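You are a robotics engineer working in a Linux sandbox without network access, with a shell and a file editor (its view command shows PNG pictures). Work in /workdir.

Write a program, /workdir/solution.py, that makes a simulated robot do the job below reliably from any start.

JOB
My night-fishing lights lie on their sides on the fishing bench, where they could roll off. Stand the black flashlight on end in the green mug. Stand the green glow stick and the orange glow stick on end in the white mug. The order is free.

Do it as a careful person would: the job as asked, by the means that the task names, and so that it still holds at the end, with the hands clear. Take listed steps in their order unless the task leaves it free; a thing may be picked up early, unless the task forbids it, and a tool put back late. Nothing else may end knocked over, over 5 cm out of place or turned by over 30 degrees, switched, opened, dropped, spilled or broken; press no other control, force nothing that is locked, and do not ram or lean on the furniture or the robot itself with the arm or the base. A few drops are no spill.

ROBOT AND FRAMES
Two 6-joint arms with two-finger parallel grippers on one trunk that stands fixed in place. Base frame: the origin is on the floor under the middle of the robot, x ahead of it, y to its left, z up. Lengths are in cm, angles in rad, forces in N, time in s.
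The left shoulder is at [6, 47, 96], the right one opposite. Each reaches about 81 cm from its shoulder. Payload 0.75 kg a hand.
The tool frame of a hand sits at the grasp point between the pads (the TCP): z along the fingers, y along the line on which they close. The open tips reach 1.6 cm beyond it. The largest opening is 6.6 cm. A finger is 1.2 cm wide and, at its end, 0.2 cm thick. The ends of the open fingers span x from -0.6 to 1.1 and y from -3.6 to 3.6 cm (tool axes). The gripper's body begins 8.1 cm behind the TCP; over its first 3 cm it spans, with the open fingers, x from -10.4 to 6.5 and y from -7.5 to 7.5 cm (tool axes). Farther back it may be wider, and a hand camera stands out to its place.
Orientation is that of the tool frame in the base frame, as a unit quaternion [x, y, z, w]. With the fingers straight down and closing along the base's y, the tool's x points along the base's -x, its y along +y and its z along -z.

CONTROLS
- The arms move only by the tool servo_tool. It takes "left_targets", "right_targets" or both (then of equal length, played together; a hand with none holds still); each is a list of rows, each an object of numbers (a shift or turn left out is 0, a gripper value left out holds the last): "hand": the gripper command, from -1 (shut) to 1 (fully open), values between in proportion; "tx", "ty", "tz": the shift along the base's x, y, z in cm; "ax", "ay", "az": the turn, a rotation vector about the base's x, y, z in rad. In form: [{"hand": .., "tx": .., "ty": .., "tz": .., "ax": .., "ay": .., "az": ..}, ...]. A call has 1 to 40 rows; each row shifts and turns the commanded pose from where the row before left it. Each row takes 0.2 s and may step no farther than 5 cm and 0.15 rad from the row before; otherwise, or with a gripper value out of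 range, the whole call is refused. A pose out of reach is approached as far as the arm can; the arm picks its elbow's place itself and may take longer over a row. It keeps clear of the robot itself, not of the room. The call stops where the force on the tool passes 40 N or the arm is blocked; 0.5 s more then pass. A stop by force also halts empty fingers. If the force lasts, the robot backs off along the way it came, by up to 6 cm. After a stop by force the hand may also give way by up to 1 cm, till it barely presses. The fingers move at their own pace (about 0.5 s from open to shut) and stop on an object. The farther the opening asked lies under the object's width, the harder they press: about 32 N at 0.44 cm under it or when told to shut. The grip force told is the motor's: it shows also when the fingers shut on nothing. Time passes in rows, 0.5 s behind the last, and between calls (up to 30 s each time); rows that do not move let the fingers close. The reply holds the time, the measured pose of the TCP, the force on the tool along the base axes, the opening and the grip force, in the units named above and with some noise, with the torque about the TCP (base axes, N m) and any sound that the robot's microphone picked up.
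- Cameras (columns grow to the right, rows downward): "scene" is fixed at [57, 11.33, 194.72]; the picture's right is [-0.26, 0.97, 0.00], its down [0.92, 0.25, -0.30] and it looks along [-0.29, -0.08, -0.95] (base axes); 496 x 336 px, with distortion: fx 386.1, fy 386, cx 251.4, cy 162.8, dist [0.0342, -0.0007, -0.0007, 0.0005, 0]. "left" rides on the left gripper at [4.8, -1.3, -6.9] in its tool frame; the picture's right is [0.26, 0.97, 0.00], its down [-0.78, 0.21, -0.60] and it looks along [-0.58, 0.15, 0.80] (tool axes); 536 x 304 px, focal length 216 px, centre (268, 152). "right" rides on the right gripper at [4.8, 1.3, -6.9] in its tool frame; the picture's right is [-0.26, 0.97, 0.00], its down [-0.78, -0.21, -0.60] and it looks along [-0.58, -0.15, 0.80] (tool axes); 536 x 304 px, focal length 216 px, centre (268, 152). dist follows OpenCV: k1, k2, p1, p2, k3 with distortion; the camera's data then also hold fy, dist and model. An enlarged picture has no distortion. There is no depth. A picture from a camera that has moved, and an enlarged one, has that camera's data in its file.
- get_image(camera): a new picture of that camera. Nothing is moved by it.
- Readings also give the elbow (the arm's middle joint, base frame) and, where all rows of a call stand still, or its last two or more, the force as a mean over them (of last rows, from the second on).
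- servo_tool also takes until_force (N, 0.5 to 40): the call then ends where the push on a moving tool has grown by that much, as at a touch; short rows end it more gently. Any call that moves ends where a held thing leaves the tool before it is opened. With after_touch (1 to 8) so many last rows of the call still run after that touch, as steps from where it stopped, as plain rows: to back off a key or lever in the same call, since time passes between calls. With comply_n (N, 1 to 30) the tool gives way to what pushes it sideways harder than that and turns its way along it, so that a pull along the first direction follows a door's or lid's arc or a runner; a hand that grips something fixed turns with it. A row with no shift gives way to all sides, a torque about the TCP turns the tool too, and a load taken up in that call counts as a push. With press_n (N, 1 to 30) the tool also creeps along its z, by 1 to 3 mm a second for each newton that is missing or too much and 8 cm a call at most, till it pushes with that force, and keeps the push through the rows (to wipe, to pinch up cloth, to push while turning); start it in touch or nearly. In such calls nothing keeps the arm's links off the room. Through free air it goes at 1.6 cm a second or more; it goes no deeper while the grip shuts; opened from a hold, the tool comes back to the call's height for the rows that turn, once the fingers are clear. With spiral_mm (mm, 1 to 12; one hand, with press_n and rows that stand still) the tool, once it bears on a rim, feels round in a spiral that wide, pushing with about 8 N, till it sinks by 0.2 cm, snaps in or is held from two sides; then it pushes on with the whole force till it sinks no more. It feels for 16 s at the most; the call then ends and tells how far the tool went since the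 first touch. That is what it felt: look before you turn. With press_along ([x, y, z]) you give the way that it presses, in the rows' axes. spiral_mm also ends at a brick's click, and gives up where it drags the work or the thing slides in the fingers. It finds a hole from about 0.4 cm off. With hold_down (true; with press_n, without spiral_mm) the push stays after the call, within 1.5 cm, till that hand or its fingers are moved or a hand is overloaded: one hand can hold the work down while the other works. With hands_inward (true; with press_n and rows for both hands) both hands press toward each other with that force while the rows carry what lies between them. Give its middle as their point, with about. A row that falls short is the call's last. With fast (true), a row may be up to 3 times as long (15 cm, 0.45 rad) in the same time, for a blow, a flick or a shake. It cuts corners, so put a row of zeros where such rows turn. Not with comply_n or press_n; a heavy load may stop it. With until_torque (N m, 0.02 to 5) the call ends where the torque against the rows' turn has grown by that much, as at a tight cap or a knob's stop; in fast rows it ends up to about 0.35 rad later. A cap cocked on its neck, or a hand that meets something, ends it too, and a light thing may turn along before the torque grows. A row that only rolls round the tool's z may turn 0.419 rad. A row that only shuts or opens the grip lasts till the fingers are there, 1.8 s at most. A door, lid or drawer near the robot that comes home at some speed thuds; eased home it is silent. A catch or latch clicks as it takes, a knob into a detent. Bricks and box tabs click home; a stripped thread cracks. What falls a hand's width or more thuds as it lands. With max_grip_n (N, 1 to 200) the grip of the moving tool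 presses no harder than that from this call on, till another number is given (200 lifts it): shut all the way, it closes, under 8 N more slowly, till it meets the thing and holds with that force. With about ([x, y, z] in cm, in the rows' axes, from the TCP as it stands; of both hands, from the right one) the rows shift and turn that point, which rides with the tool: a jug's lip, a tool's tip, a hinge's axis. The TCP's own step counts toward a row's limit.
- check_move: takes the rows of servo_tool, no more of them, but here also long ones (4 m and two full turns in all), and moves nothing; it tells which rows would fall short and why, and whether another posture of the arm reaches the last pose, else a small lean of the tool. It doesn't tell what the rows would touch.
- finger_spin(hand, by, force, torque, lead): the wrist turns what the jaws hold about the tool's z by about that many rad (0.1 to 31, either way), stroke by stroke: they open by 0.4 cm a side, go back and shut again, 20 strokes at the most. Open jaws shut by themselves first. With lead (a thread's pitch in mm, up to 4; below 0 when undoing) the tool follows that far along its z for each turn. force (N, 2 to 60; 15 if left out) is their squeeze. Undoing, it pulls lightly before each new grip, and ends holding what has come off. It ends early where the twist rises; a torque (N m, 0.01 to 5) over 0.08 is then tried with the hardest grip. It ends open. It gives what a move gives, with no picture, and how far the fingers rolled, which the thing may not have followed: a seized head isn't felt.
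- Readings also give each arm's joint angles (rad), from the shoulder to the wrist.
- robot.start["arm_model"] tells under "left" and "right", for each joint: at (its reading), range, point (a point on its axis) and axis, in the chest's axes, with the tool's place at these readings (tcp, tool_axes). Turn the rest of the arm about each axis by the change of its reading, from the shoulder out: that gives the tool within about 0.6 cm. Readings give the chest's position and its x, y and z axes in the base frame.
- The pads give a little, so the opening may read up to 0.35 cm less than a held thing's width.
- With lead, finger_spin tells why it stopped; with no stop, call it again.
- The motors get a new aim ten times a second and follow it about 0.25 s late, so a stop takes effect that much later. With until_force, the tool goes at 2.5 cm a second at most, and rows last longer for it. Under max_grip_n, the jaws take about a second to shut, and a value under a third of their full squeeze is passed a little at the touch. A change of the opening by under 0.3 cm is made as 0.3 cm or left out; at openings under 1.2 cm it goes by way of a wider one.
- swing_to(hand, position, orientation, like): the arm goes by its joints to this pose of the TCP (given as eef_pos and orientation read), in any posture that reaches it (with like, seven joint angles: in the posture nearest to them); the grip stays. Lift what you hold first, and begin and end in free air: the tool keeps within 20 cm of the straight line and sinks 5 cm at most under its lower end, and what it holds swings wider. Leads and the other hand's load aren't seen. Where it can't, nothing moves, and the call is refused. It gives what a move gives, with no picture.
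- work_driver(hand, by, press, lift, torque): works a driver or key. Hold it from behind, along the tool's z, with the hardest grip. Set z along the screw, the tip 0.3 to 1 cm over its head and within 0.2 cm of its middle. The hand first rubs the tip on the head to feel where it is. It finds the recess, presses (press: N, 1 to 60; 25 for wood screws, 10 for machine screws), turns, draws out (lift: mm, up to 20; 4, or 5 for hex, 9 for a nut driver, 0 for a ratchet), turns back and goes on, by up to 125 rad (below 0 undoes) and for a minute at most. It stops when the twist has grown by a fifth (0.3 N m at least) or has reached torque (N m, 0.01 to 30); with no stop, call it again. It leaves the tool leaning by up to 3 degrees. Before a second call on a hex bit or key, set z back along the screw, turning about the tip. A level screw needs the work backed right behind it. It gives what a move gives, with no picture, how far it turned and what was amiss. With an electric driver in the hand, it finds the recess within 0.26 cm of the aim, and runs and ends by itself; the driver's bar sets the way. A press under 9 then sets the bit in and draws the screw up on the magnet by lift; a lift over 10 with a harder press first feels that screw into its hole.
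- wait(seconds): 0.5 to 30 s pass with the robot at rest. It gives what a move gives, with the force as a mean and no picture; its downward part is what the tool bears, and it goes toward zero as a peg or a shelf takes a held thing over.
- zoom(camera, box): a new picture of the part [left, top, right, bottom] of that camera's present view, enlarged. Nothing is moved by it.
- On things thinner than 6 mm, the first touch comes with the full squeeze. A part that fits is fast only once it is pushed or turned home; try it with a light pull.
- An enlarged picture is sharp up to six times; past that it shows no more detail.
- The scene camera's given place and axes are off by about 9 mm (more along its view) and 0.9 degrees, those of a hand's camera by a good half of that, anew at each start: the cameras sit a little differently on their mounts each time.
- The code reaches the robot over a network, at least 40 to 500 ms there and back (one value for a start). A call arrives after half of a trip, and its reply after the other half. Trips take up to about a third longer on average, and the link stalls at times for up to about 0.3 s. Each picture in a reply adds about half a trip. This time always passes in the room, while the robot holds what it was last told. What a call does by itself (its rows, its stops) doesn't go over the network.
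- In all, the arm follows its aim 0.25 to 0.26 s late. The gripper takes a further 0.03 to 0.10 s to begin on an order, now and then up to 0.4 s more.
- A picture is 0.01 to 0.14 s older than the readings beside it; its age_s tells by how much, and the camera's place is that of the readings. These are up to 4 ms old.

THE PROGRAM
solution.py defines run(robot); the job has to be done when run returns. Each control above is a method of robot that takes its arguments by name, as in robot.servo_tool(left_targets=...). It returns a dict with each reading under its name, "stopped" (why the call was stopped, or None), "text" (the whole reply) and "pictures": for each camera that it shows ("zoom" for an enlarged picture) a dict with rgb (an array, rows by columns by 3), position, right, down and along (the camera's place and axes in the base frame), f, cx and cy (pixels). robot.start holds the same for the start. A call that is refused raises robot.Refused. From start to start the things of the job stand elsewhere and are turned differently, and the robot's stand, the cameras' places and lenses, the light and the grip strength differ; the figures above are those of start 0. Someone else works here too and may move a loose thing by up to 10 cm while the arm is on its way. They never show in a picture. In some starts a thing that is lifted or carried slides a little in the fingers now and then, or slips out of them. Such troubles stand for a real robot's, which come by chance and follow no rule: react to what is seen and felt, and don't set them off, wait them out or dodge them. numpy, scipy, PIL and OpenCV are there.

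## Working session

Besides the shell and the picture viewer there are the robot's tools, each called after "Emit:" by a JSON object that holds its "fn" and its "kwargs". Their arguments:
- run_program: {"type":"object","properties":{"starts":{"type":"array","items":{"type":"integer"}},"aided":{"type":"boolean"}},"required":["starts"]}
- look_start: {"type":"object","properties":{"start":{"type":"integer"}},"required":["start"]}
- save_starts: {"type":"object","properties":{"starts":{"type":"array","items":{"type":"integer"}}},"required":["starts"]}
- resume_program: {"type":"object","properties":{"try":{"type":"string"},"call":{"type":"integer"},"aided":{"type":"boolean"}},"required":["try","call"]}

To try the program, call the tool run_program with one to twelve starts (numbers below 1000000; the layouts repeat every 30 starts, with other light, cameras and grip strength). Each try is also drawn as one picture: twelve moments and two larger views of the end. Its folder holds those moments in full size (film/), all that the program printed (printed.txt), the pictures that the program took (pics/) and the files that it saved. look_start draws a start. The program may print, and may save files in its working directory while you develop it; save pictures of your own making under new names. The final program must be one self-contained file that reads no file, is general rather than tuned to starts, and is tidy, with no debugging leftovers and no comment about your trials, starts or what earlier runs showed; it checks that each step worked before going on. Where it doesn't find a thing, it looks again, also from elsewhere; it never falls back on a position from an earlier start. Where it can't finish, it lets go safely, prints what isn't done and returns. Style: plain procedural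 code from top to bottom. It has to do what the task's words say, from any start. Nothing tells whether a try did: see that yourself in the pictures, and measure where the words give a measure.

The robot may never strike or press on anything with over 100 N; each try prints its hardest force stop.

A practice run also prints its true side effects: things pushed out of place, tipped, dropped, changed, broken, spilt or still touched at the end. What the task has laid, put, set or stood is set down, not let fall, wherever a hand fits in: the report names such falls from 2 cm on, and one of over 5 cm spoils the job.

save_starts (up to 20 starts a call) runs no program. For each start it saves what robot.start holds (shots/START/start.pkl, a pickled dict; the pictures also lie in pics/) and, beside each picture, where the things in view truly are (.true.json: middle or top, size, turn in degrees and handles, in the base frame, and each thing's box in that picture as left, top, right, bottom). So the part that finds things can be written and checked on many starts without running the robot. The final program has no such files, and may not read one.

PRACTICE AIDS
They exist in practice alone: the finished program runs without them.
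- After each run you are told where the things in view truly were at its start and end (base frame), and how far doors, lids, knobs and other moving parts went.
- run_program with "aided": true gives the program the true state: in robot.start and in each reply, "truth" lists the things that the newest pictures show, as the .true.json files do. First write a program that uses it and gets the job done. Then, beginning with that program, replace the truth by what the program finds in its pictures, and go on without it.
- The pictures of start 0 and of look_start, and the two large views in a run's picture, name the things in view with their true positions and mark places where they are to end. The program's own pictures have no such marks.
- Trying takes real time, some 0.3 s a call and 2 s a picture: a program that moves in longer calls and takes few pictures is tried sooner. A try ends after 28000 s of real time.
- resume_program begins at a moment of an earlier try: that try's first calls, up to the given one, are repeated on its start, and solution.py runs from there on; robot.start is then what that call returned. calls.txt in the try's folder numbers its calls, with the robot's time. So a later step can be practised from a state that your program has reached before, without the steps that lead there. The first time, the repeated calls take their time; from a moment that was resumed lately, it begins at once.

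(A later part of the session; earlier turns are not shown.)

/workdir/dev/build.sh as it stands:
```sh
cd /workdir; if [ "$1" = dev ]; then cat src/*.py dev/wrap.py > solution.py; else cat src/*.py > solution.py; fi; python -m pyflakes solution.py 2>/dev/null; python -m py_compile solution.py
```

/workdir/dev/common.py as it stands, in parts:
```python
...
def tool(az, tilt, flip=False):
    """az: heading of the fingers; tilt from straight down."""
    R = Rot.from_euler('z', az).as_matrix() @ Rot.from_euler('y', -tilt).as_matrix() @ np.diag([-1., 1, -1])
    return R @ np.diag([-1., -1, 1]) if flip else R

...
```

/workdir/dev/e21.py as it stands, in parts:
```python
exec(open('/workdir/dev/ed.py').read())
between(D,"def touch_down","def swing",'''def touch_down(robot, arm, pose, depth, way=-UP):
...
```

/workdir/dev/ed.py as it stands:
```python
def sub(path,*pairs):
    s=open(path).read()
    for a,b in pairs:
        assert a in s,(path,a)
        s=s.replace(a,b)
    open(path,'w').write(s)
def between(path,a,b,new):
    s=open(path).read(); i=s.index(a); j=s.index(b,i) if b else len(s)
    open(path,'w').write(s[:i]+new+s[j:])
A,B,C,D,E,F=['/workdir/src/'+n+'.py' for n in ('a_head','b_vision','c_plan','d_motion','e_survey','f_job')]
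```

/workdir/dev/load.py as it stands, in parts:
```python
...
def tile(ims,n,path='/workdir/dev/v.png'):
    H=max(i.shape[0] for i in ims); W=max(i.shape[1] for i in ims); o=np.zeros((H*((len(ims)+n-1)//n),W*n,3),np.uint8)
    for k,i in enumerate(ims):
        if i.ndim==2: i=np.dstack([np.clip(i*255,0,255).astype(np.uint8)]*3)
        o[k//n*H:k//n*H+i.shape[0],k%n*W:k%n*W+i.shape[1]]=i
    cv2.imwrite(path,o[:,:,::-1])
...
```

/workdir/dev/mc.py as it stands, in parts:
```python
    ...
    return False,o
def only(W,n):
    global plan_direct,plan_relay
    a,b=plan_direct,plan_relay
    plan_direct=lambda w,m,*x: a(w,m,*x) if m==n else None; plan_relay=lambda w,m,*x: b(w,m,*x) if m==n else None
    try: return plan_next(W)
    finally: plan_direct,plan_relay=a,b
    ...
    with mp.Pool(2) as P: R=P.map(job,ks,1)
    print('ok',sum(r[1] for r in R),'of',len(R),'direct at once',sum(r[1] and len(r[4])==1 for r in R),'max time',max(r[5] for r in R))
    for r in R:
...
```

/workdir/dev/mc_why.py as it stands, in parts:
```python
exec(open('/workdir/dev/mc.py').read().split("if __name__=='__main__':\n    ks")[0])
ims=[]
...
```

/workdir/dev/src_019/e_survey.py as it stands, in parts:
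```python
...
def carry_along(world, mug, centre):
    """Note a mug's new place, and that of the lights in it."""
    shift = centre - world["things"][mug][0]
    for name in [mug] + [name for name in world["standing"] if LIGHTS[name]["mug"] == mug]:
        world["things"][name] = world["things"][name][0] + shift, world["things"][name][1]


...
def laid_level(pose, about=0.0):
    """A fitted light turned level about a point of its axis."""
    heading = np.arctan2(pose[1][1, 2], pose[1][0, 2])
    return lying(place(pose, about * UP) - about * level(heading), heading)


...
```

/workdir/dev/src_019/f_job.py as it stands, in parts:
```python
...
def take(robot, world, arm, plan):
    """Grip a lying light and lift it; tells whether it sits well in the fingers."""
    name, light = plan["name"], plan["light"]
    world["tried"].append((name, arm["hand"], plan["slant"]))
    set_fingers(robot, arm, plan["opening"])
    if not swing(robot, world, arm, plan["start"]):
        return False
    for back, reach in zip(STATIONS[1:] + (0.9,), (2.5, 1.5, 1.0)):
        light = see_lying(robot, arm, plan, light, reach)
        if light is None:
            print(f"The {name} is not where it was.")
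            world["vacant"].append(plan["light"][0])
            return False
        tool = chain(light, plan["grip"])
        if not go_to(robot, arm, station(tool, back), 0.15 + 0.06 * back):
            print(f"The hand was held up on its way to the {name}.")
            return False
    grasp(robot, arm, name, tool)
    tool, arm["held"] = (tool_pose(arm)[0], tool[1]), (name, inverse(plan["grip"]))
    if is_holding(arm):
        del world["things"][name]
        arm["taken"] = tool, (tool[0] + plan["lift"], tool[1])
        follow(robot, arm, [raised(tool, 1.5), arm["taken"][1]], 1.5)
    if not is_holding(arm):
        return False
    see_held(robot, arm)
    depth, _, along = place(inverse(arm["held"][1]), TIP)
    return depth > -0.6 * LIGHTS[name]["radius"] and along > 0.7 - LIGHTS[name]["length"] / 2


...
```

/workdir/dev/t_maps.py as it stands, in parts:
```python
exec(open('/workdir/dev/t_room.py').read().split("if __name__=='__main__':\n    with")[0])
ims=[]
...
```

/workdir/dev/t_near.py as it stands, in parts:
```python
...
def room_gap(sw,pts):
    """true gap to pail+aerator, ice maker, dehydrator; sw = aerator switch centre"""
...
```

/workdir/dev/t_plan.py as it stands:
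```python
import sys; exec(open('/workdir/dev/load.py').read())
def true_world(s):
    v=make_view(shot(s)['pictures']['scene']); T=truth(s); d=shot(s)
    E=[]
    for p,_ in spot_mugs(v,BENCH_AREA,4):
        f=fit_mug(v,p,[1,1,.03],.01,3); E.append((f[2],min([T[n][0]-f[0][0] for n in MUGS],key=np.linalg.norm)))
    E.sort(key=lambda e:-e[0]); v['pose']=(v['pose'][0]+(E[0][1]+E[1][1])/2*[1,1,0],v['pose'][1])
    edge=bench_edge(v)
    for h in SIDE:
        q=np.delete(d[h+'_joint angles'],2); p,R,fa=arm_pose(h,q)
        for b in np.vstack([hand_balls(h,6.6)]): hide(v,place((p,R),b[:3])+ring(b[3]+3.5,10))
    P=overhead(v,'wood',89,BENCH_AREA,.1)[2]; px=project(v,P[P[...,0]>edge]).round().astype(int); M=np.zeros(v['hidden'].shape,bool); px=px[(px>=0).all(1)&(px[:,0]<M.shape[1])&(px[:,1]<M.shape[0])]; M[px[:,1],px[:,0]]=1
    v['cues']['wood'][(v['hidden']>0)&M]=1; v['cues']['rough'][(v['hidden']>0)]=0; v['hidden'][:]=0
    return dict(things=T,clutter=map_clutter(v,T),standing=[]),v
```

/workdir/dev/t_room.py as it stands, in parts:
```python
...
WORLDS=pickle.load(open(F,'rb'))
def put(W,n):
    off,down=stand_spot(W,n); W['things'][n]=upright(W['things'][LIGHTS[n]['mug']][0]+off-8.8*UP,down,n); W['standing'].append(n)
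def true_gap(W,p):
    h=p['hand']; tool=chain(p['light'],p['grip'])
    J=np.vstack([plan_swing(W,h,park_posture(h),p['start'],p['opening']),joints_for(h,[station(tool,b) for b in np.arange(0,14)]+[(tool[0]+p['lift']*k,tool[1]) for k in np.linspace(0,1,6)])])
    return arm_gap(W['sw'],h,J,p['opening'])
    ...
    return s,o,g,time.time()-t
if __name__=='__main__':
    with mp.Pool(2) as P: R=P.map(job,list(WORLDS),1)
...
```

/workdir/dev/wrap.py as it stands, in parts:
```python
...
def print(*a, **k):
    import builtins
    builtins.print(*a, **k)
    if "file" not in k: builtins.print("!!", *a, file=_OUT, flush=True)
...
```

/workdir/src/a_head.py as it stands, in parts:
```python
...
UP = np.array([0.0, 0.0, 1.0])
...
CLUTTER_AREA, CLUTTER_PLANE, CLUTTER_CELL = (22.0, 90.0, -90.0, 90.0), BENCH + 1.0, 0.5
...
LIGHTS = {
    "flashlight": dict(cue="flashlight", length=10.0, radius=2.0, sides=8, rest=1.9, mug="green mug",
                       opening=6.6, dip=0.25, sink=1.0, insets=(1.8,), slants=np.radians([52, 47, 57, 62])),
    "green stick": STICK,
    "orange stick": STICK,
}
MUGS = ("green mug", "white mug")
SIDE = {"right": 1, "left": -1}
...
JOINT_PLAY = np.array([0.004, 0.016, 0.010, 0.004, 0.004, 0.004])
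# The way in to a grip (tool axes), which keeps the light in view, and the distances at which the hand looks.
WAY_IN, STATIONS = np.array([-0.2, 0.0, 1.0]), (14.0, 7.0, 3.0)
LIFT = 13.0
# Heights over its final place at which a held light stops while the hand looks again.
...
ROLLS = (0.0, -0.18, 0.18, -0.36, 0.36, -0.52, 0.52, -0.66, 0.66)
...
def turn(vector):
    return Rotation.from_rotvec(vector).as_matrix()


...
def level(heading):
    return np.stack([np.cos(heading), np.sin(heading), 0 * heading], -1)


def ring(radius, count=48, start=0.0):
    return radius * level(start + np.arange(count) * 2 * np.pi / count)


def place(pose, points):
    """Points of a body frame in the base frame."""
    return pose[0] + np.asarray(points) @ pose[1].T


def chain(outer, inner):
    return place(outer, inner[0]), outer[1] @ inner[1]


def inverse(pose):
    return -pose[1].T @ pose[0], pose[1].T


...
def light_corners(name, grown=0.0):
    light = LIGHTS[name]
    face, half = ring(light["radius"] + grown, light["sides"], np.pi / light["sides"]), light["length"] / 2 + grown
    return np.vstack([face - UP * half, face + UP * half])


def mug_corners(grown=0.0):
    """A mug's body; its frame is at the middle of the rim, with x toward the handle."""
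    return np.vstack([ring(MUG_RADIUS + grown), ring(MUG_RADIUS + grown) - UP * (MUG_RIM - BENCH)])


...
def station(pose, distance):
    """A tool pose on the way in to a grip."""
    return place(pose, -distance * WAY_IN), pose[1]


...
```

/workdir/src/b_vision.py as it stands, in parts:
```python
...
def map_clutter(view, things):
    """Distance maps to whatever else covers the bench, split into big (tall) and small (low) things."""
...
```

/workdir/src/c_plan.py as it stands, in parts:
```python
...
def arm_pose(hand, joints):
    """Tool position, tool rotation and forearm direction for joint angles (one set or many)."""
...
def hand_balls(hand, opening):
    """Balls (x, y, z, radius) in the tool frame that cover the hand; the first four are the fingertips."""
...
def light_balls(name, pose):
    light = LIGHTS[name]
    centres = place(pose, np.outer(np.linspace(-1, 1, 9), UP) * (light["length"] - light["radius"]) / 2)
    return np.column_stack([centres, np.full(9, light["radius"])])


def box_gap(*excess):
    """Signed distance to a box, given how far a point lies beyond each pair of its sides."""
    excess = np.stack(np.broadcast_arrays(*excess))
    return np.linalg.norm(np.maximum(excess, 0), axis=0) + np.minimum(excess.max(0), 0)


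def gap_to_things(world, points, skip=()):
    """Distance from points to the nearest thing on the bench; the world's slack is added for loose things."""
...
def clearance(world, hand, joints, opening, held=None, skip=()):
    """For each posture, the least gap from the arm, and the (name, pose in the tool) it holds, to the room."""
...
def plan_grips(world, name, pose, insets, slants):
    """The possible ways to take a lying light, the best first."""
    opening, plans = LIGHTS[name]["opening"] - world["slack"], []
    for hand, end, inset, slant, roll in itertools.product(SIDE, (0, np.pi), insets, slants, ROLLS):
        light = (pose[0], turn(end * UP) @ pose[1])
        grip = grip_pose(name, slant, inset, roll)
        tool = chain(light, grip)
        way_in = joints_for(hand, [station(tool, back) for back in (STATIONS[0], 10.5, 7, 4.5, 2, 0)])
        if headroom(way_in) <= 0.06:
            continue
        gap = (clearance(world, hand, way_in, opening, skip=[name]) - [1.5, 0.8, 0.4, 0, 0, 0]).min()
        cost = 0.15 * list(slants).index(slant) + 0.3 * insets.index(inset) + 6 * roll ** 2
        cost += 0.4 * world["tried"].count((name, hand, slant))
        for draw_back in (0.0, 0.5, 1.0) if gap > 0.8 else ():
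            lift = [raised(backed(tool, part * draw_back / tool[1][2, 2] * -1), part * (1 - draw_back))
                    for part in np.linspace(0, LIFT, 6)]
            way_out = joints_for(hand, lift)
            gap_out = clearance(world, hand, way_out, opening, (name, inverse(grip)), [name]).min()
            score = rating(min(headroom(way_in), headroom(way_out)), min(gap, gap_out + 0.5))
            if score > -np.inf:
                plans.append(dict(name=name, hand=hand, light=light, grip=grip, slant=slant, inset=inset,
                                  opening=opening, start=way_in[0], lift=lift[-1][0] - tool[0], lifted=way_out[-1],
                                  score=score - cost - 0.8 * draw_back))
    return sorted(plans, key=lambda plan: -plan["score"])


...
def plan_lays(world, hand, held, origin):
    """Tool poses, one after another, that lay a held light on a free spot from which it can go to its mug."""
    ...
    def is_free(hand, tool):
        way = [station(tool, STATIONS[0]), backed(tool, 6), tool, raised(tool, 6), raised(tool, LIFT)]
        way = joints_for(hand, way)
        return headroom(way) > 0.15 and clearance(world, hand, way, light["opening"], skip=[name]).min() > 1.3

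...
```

View /workdir/dev/v.png

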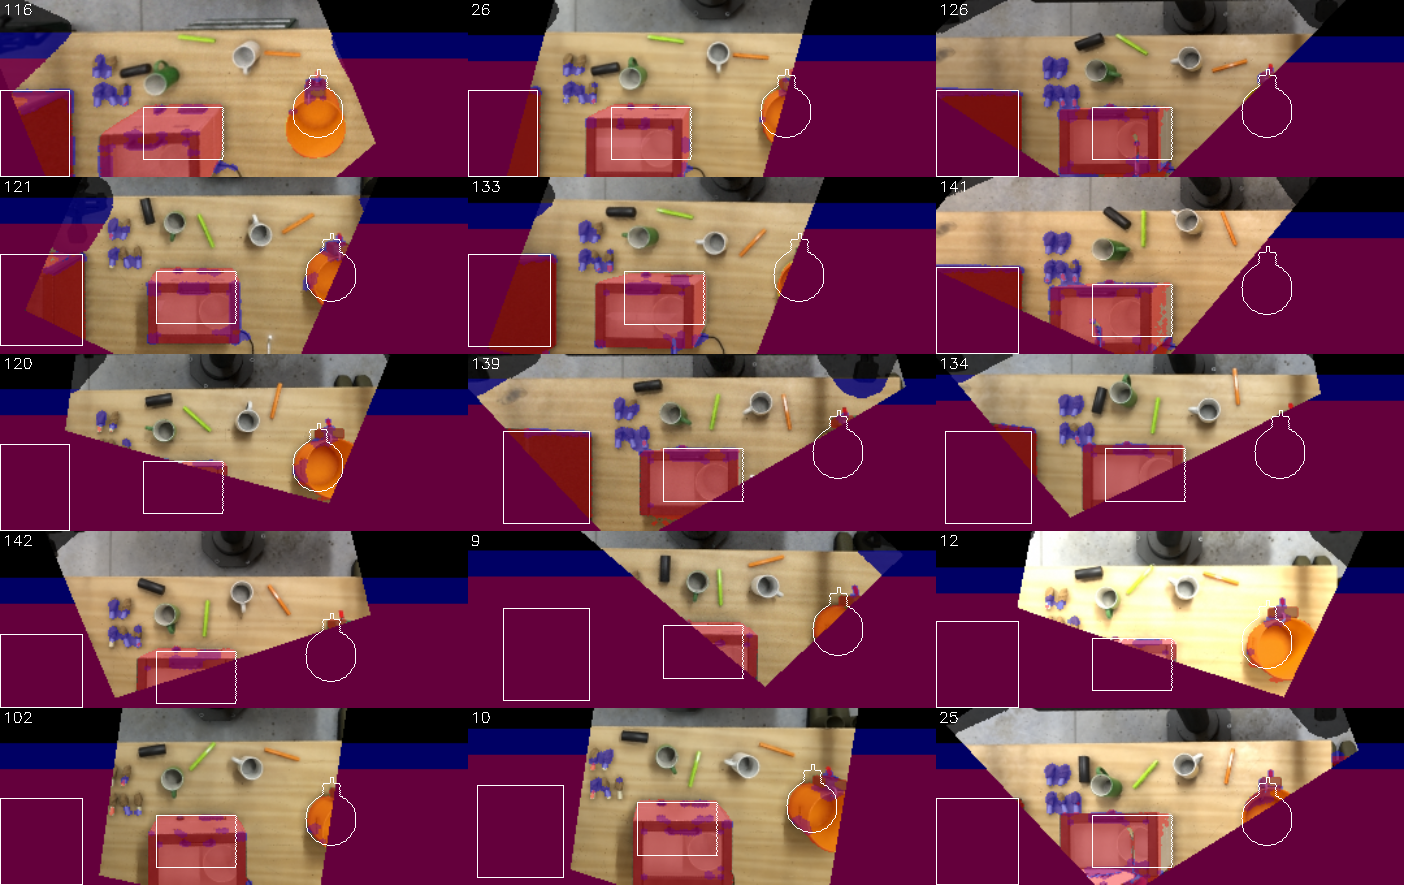

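```bash
cd /workdir && cat > dev/mc2.py <<'E'
"""mc2.py N|k,k: planner coverage on logged surveys after a random displacement, with the true gap to the tall things"""
exec(open('/workdir/dev/t_room.py').read().split("def job")[0])
src=open('/workdir/dev/mc.py').read(); exec(src[src.index('def only'):src.index('def job')])
KEYS=list(WORLDS)
for W in WORLDS.values(): W['clutter']=map_clutter(W['view'],W['things']); W.pop('view'); W.pop('start')
def make(k):
    rng=np.random.default_rng(k); W=copy.deepcopy(WORLDS[KEYS[k%len(KEYS)]]); n=list(LIGHTS)[k//len(KEYS)%3]; what=LIGHTS[n]['mug'] if rng.random()<.3 else n
    if len(W['things'])<5: return None,n,what
    for o in LIGHTS:
        if o!=n and rng.random()<.5: put(W,o)
    p,R=W['things'][what]
    for _ in range(200):
        q=(p+level(rng.uniform(0,6.283))*rng.uniform(5.5,8.5),turn(UP*rng.uniform(-.35,.35))@R)
        if what==n: pts=light_balls(n,q)[:,:3]; r=LIGHTS[n]['radius']
        else: pts=place(q,np.vstack([ring(3.9,16)-8.5*UP,[[7.6,0,-5]]])); r=0
        O=dict(W,clutter=dict(W['clutter'],tall=W['clutter']['tall']+50,low=W['clutter']['low']+50))
        mx,my=(pts-W['sw'])[:,:2].T
        mush=min(box_gap(abs(mx+2.1)-4.3,abs(my+81.8)-4.5).min(),box_gap(abs(mx-8.9)-4.3,abs(my+79.6)-6.8).min())
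        if min(gap_to_things(O,pts,[what]+W['standing']).min(),room_gap(W['sw'],pts).min(),mush)>r+.4 and pts[:,0].min()>W['clutter']['edge']+1: break
    if what==n: W['things'][n]=q
    else: carry_along(W,what,q[0]); W['things'][what]=q
    return W,n,what
def solve(W,n):
    o=[]; g=np.full(3,99.)
    for _ in range(4):
        p=only(W,n)
        if p is None:
            rest=[m for m in LIGHTS if m!=n and m not in W['standing']]
            if not rest: return False,o,g
            for m in rest: put(W,m)
            o.append('later'); continue
        slack=round(LIGHTS[n]['opening']-p['opening'],1)
        o.append(f"{'D' if p['direct'] else 'R'}{p['hand'][0]}{np.degrees(p['slant']):.0f}/{slack}")
        try: g=np.minimum(g,true_gap(dict(W,slack=slack),p))
        except Exception: o.append('noswing')
        if p['direct']: return True,o,g
        held=(n,inverse(p['grip'])); tool=next(plan_lays(W,p['hand'],held,W['things'][n][0]),None)
        if tool is None: return False,o+['nolay'],g
        W['things'][n]=laid_level(chain(tool,held[1]))
    return False,o,g
def job(k):
    W,n,what=make(k); t=time.time()
    if W is None: return None
    ok,o,g=solve(W,n); return k,ok,n,what,o,round(time.time()-t,1),g.round(1),KEYS[k%len(KEYS)]
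if __name__=='__main__':
    ks=range(int(sys.argv[1])) if ',' not in sys.argv[1] else [int(x) for x in sys.argv[1].split(',') if x]
    with mp.Pool(2) as P: R=[r for r in P.map(job,ks,1) if r]
    print('ok',sum(r[1] for r in R),'of',len(R),'direct at once',sum(r[1] and len(r[4])==1 for r in R),'no slack',sum(r[1] and all(x[-3:] in('0.0','ter') for x in r[4]) for r in R),'gap<1',sum(r[6].min()<1 for r in R),'gap<0',sum(r[6].min()<0 for r in R),'max time',max(r[5] for r in R))
    for r in R:
        if not r[1] or r[6].min()<.5 or len(sys.argv)>2: print(r)
    print(','.join(str(r[0]) for r in R if not r[1]))
E
time python dev/mc2.py 405
```

```text
ok 399 of 405 direct at once 378 no slack 378 gap<1 3 gap<0 1 max time 12.9
(32, False, 'flashlight', 'green mug', ['later'], 12.9, array([99., 99., 99.]), 98)
(46, False, 'green stick', 'green stick', [], 1.7, array([99., 99., 99.]), 18)
(91, True, 'orange stick', 'white mug', ['Dl53/0.0'], 0.2, array([ 0.2, 24. , 78. ]), 18)
(167, False, 'flashlight', 'green mug', ['later'], 12.3, array([99., 99., 99.]), 98)
(217, False, 'green stick', 'green stick', ['later'], 2.4, array([99., 99., 99.]), 134)
(226, False, 'orange stick', 'orange stick', ['later'], 2.3, array([99., 99., 99.]), 18)
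(261, True, 'orange stick', 'orange stick', ['Dl74/0.0'], 0.3, array([-0.3, 19.2, 75.6]), 133)
(288, False, 'flashlight', 'flashlight', ['later'], 2.0, array([99., 99., 99.]), 5)
32,46,167,217,226,288
real	1m27.207s
user	2m51.239s
sys	0m0.464s
```

```bash
cd /workdir && SRC=dev/src_019 python dev/mc2.py 405 | cut -c1-150 | (head -1; tail -1); cat > dev/mc2_why.py <<'E'
exec(open('/workdir/dev/mc2.py').read().split("if __name__")[0])
ims=[]; K=2.2
for k in map(int,sys.argv[1:]):
    W,n,what=make(k); c=W['clutter']; rgb=np.full(c['tall'].shape+(3,),200.)
    rgb[c['low']==0]=[100,100,220]; rgb[c['tall']==0]=[220,100,100]
    im=cv2.resize(rgb.astype(np.uint8),None,fx=K,fy=K); pts=c['origin']+np.dstack(list(np.indices(c['tall'].shape))+[0*c['tall']])*CLUTTER_CELL
    px=lambda p:((np.asarray(p)-c['origin'])[...,1::-1]/CLUTTER_CELL*K).astype(np.int32)
    g=room_gap(W['sw'],pts+9*UP).min(-1)<0
    cv2.drawContours(im,cv2.findContours(cv2.resize(g.astype(np.uint8),None,fx=K,fy=K),cv2.RETR_LIST,cv2.CHAIN_APPROX_NONE)[0],-1,(255,255,255),1)
    for t,p in W['things'].items():
        cv2.polylines(im,[cv2.convexHull(px(place(p,mug_corners() if t in MUGS else light_corners(t))))],True,(255,0,0) if t==n else (0,0,0),1)
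        if t in MUGS: cv2.polylines(im,[px(place(p,[[3.9,0,0],[7.6,0,0]]))],False,(0,0,0),3)
    p=only(W,n)
    if p:
        for b in (0,14):
            for ball in hand_balls(p['hand'],p['opening']): cv2.circle(im,tuple(px(place(station(chain(p['light'],p['grip']),b),ball[:3])).tolist()),int(ball[3]/CLUTTER_CELL*K),(0,120,0) if b else (0,0,255),1)
    im=im[:230,60:-60].copy(); cv2.putText(im,f"{k} eye {c['eye'].round()}",(2,14),0,.5,(0,0,0)); ims.append(im)
tile(ims,2)
E
python dev/mc2_why.py 32 46 167 217 226 288 91 261
```

```text
ok 400 of 405 direct at once 387 no slack 394 gap<1 12 gap<0 6 max time 14.4
```

View /workdir/dev/v.png

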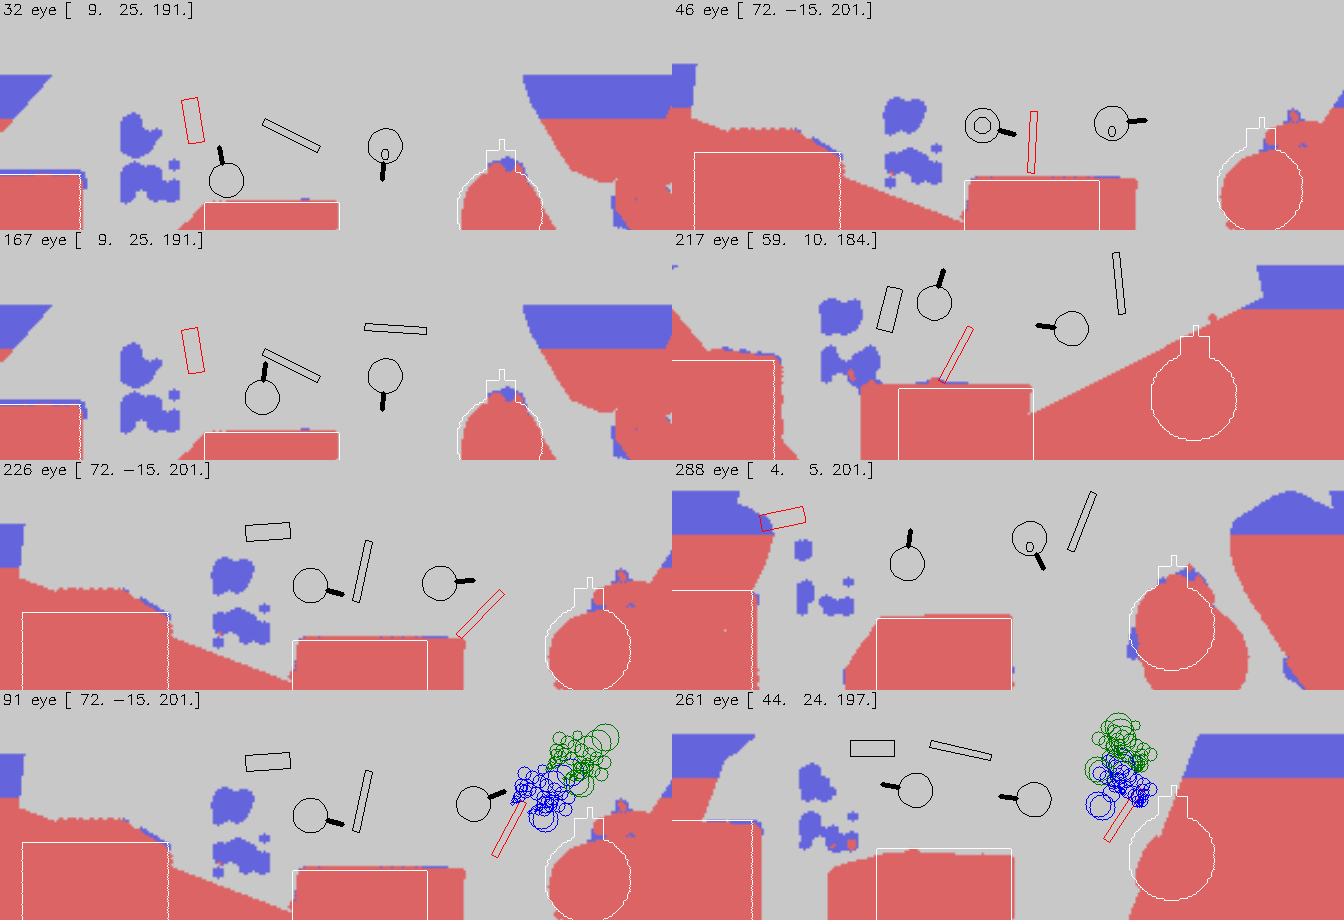

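```bash
cd /workdir && cp -r src dev/src_019b && python - <<'E'
exec(open('/workdir/dev/ed.py').read())
sub(C,("""    for hand, end, inset, slant, roll in itertools.product(SIDE, (0, np.pi), insets, slants, ROLLS):
""","""    for hand, end, inset, slant, roll, run_in in itertools.product(SIDE, (0, np.pi), insets, slants, ROLLS, RUN_INS):
"""),
("for back in (STATIONS[0], 10.5, 7, 4.5, 2, 0)])","for back in (run_in, run_in / 2 + 3.5, 7, 4.5, 2, 0)])"),
("""        cost += 0.4 * world["tried"].count((name, hand, slant))
""","""        cost += 0.4 * world["tried"].count((name, hand, slant)) + 1.2 * RUN_INS.index(run_in)
"""),
("gap_out = clearance(world, hand, way_out, opening,","gap_out = clearance(world, hand, way_out[1:], opening,"),
("way = [station(tool, STATIONS[0]),","way = [station(tool, RUN_INS[0]),"))
sub(A,("""# The way in to a grip (tool axes), which keeps the light in view, and the distances at which the hand looks.
WAY_IN, STATIONS = np.array([-0.2, 0.0, 1.0]), (14.0, 7.0, 3.0)
""","""# The way in to a grip (tool axes), which keeps the light in view, and its length in the open and in a tight spot.
WAY_IN, RUN_INS = np.array([-0.2, 0.0, 1.0]), (14.0, 8.5)
"""))
sub(F,("zip(STATIONS[1:] + (0.9,), (2.5, 1.5, 1.0))","zip((7.0, 3.0, 0.9), (2.5, 1.5, 1.0))"))
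sub('/workdir/dev/t_room.py',("for b in np.arange(0,14)]","for b in np.arange(0,np.linalg.norm(arm_pose(h,p['start'])[0]-tool[0]))]"))
E
grep -n STATIONS src/*; python dev/t_room.py;  python dev/mc2.py 405
```

```text
26 ['gr 4.2', 'ol 1.2', 'fr RELAY 4.8'] [ 4.1  8.5 18. ] 3
116 ['gr 5.0', 'ol 2.7', 'fr RELAY 2.4'] [ 4.1  8.2 13.5] 3
45 mean score 4.39
ok 403 of 405 direct at once 383 no slack 392 gap<1 3 gap<0 1 max time 16.0
(32, False, 'flashlight', 'green mug', ['later'], 15.6, array([99., 99., 99.]), 98)
(91, True, 'orange stick', 'white mug', ['Dl53/0.0'], 0.4, array([ 0.2, 24. , 78. ]), 18)
(167, False, 'flashlight', 'green mug', ['later'], 16.0, array([99., 99., 99.]), 98)
(261, True, 'orange stick', 'orange stick', ['Dl74/0.0'], 0.4, array([-0.3, 19.2, 75.6]), 133)
32,167
```

```bash
cd /workdir && sh dev/build.sh dev && cp solution.py dev/sol_020.py && awk 'length>120' src/*.py
```

```text
(no output)
```

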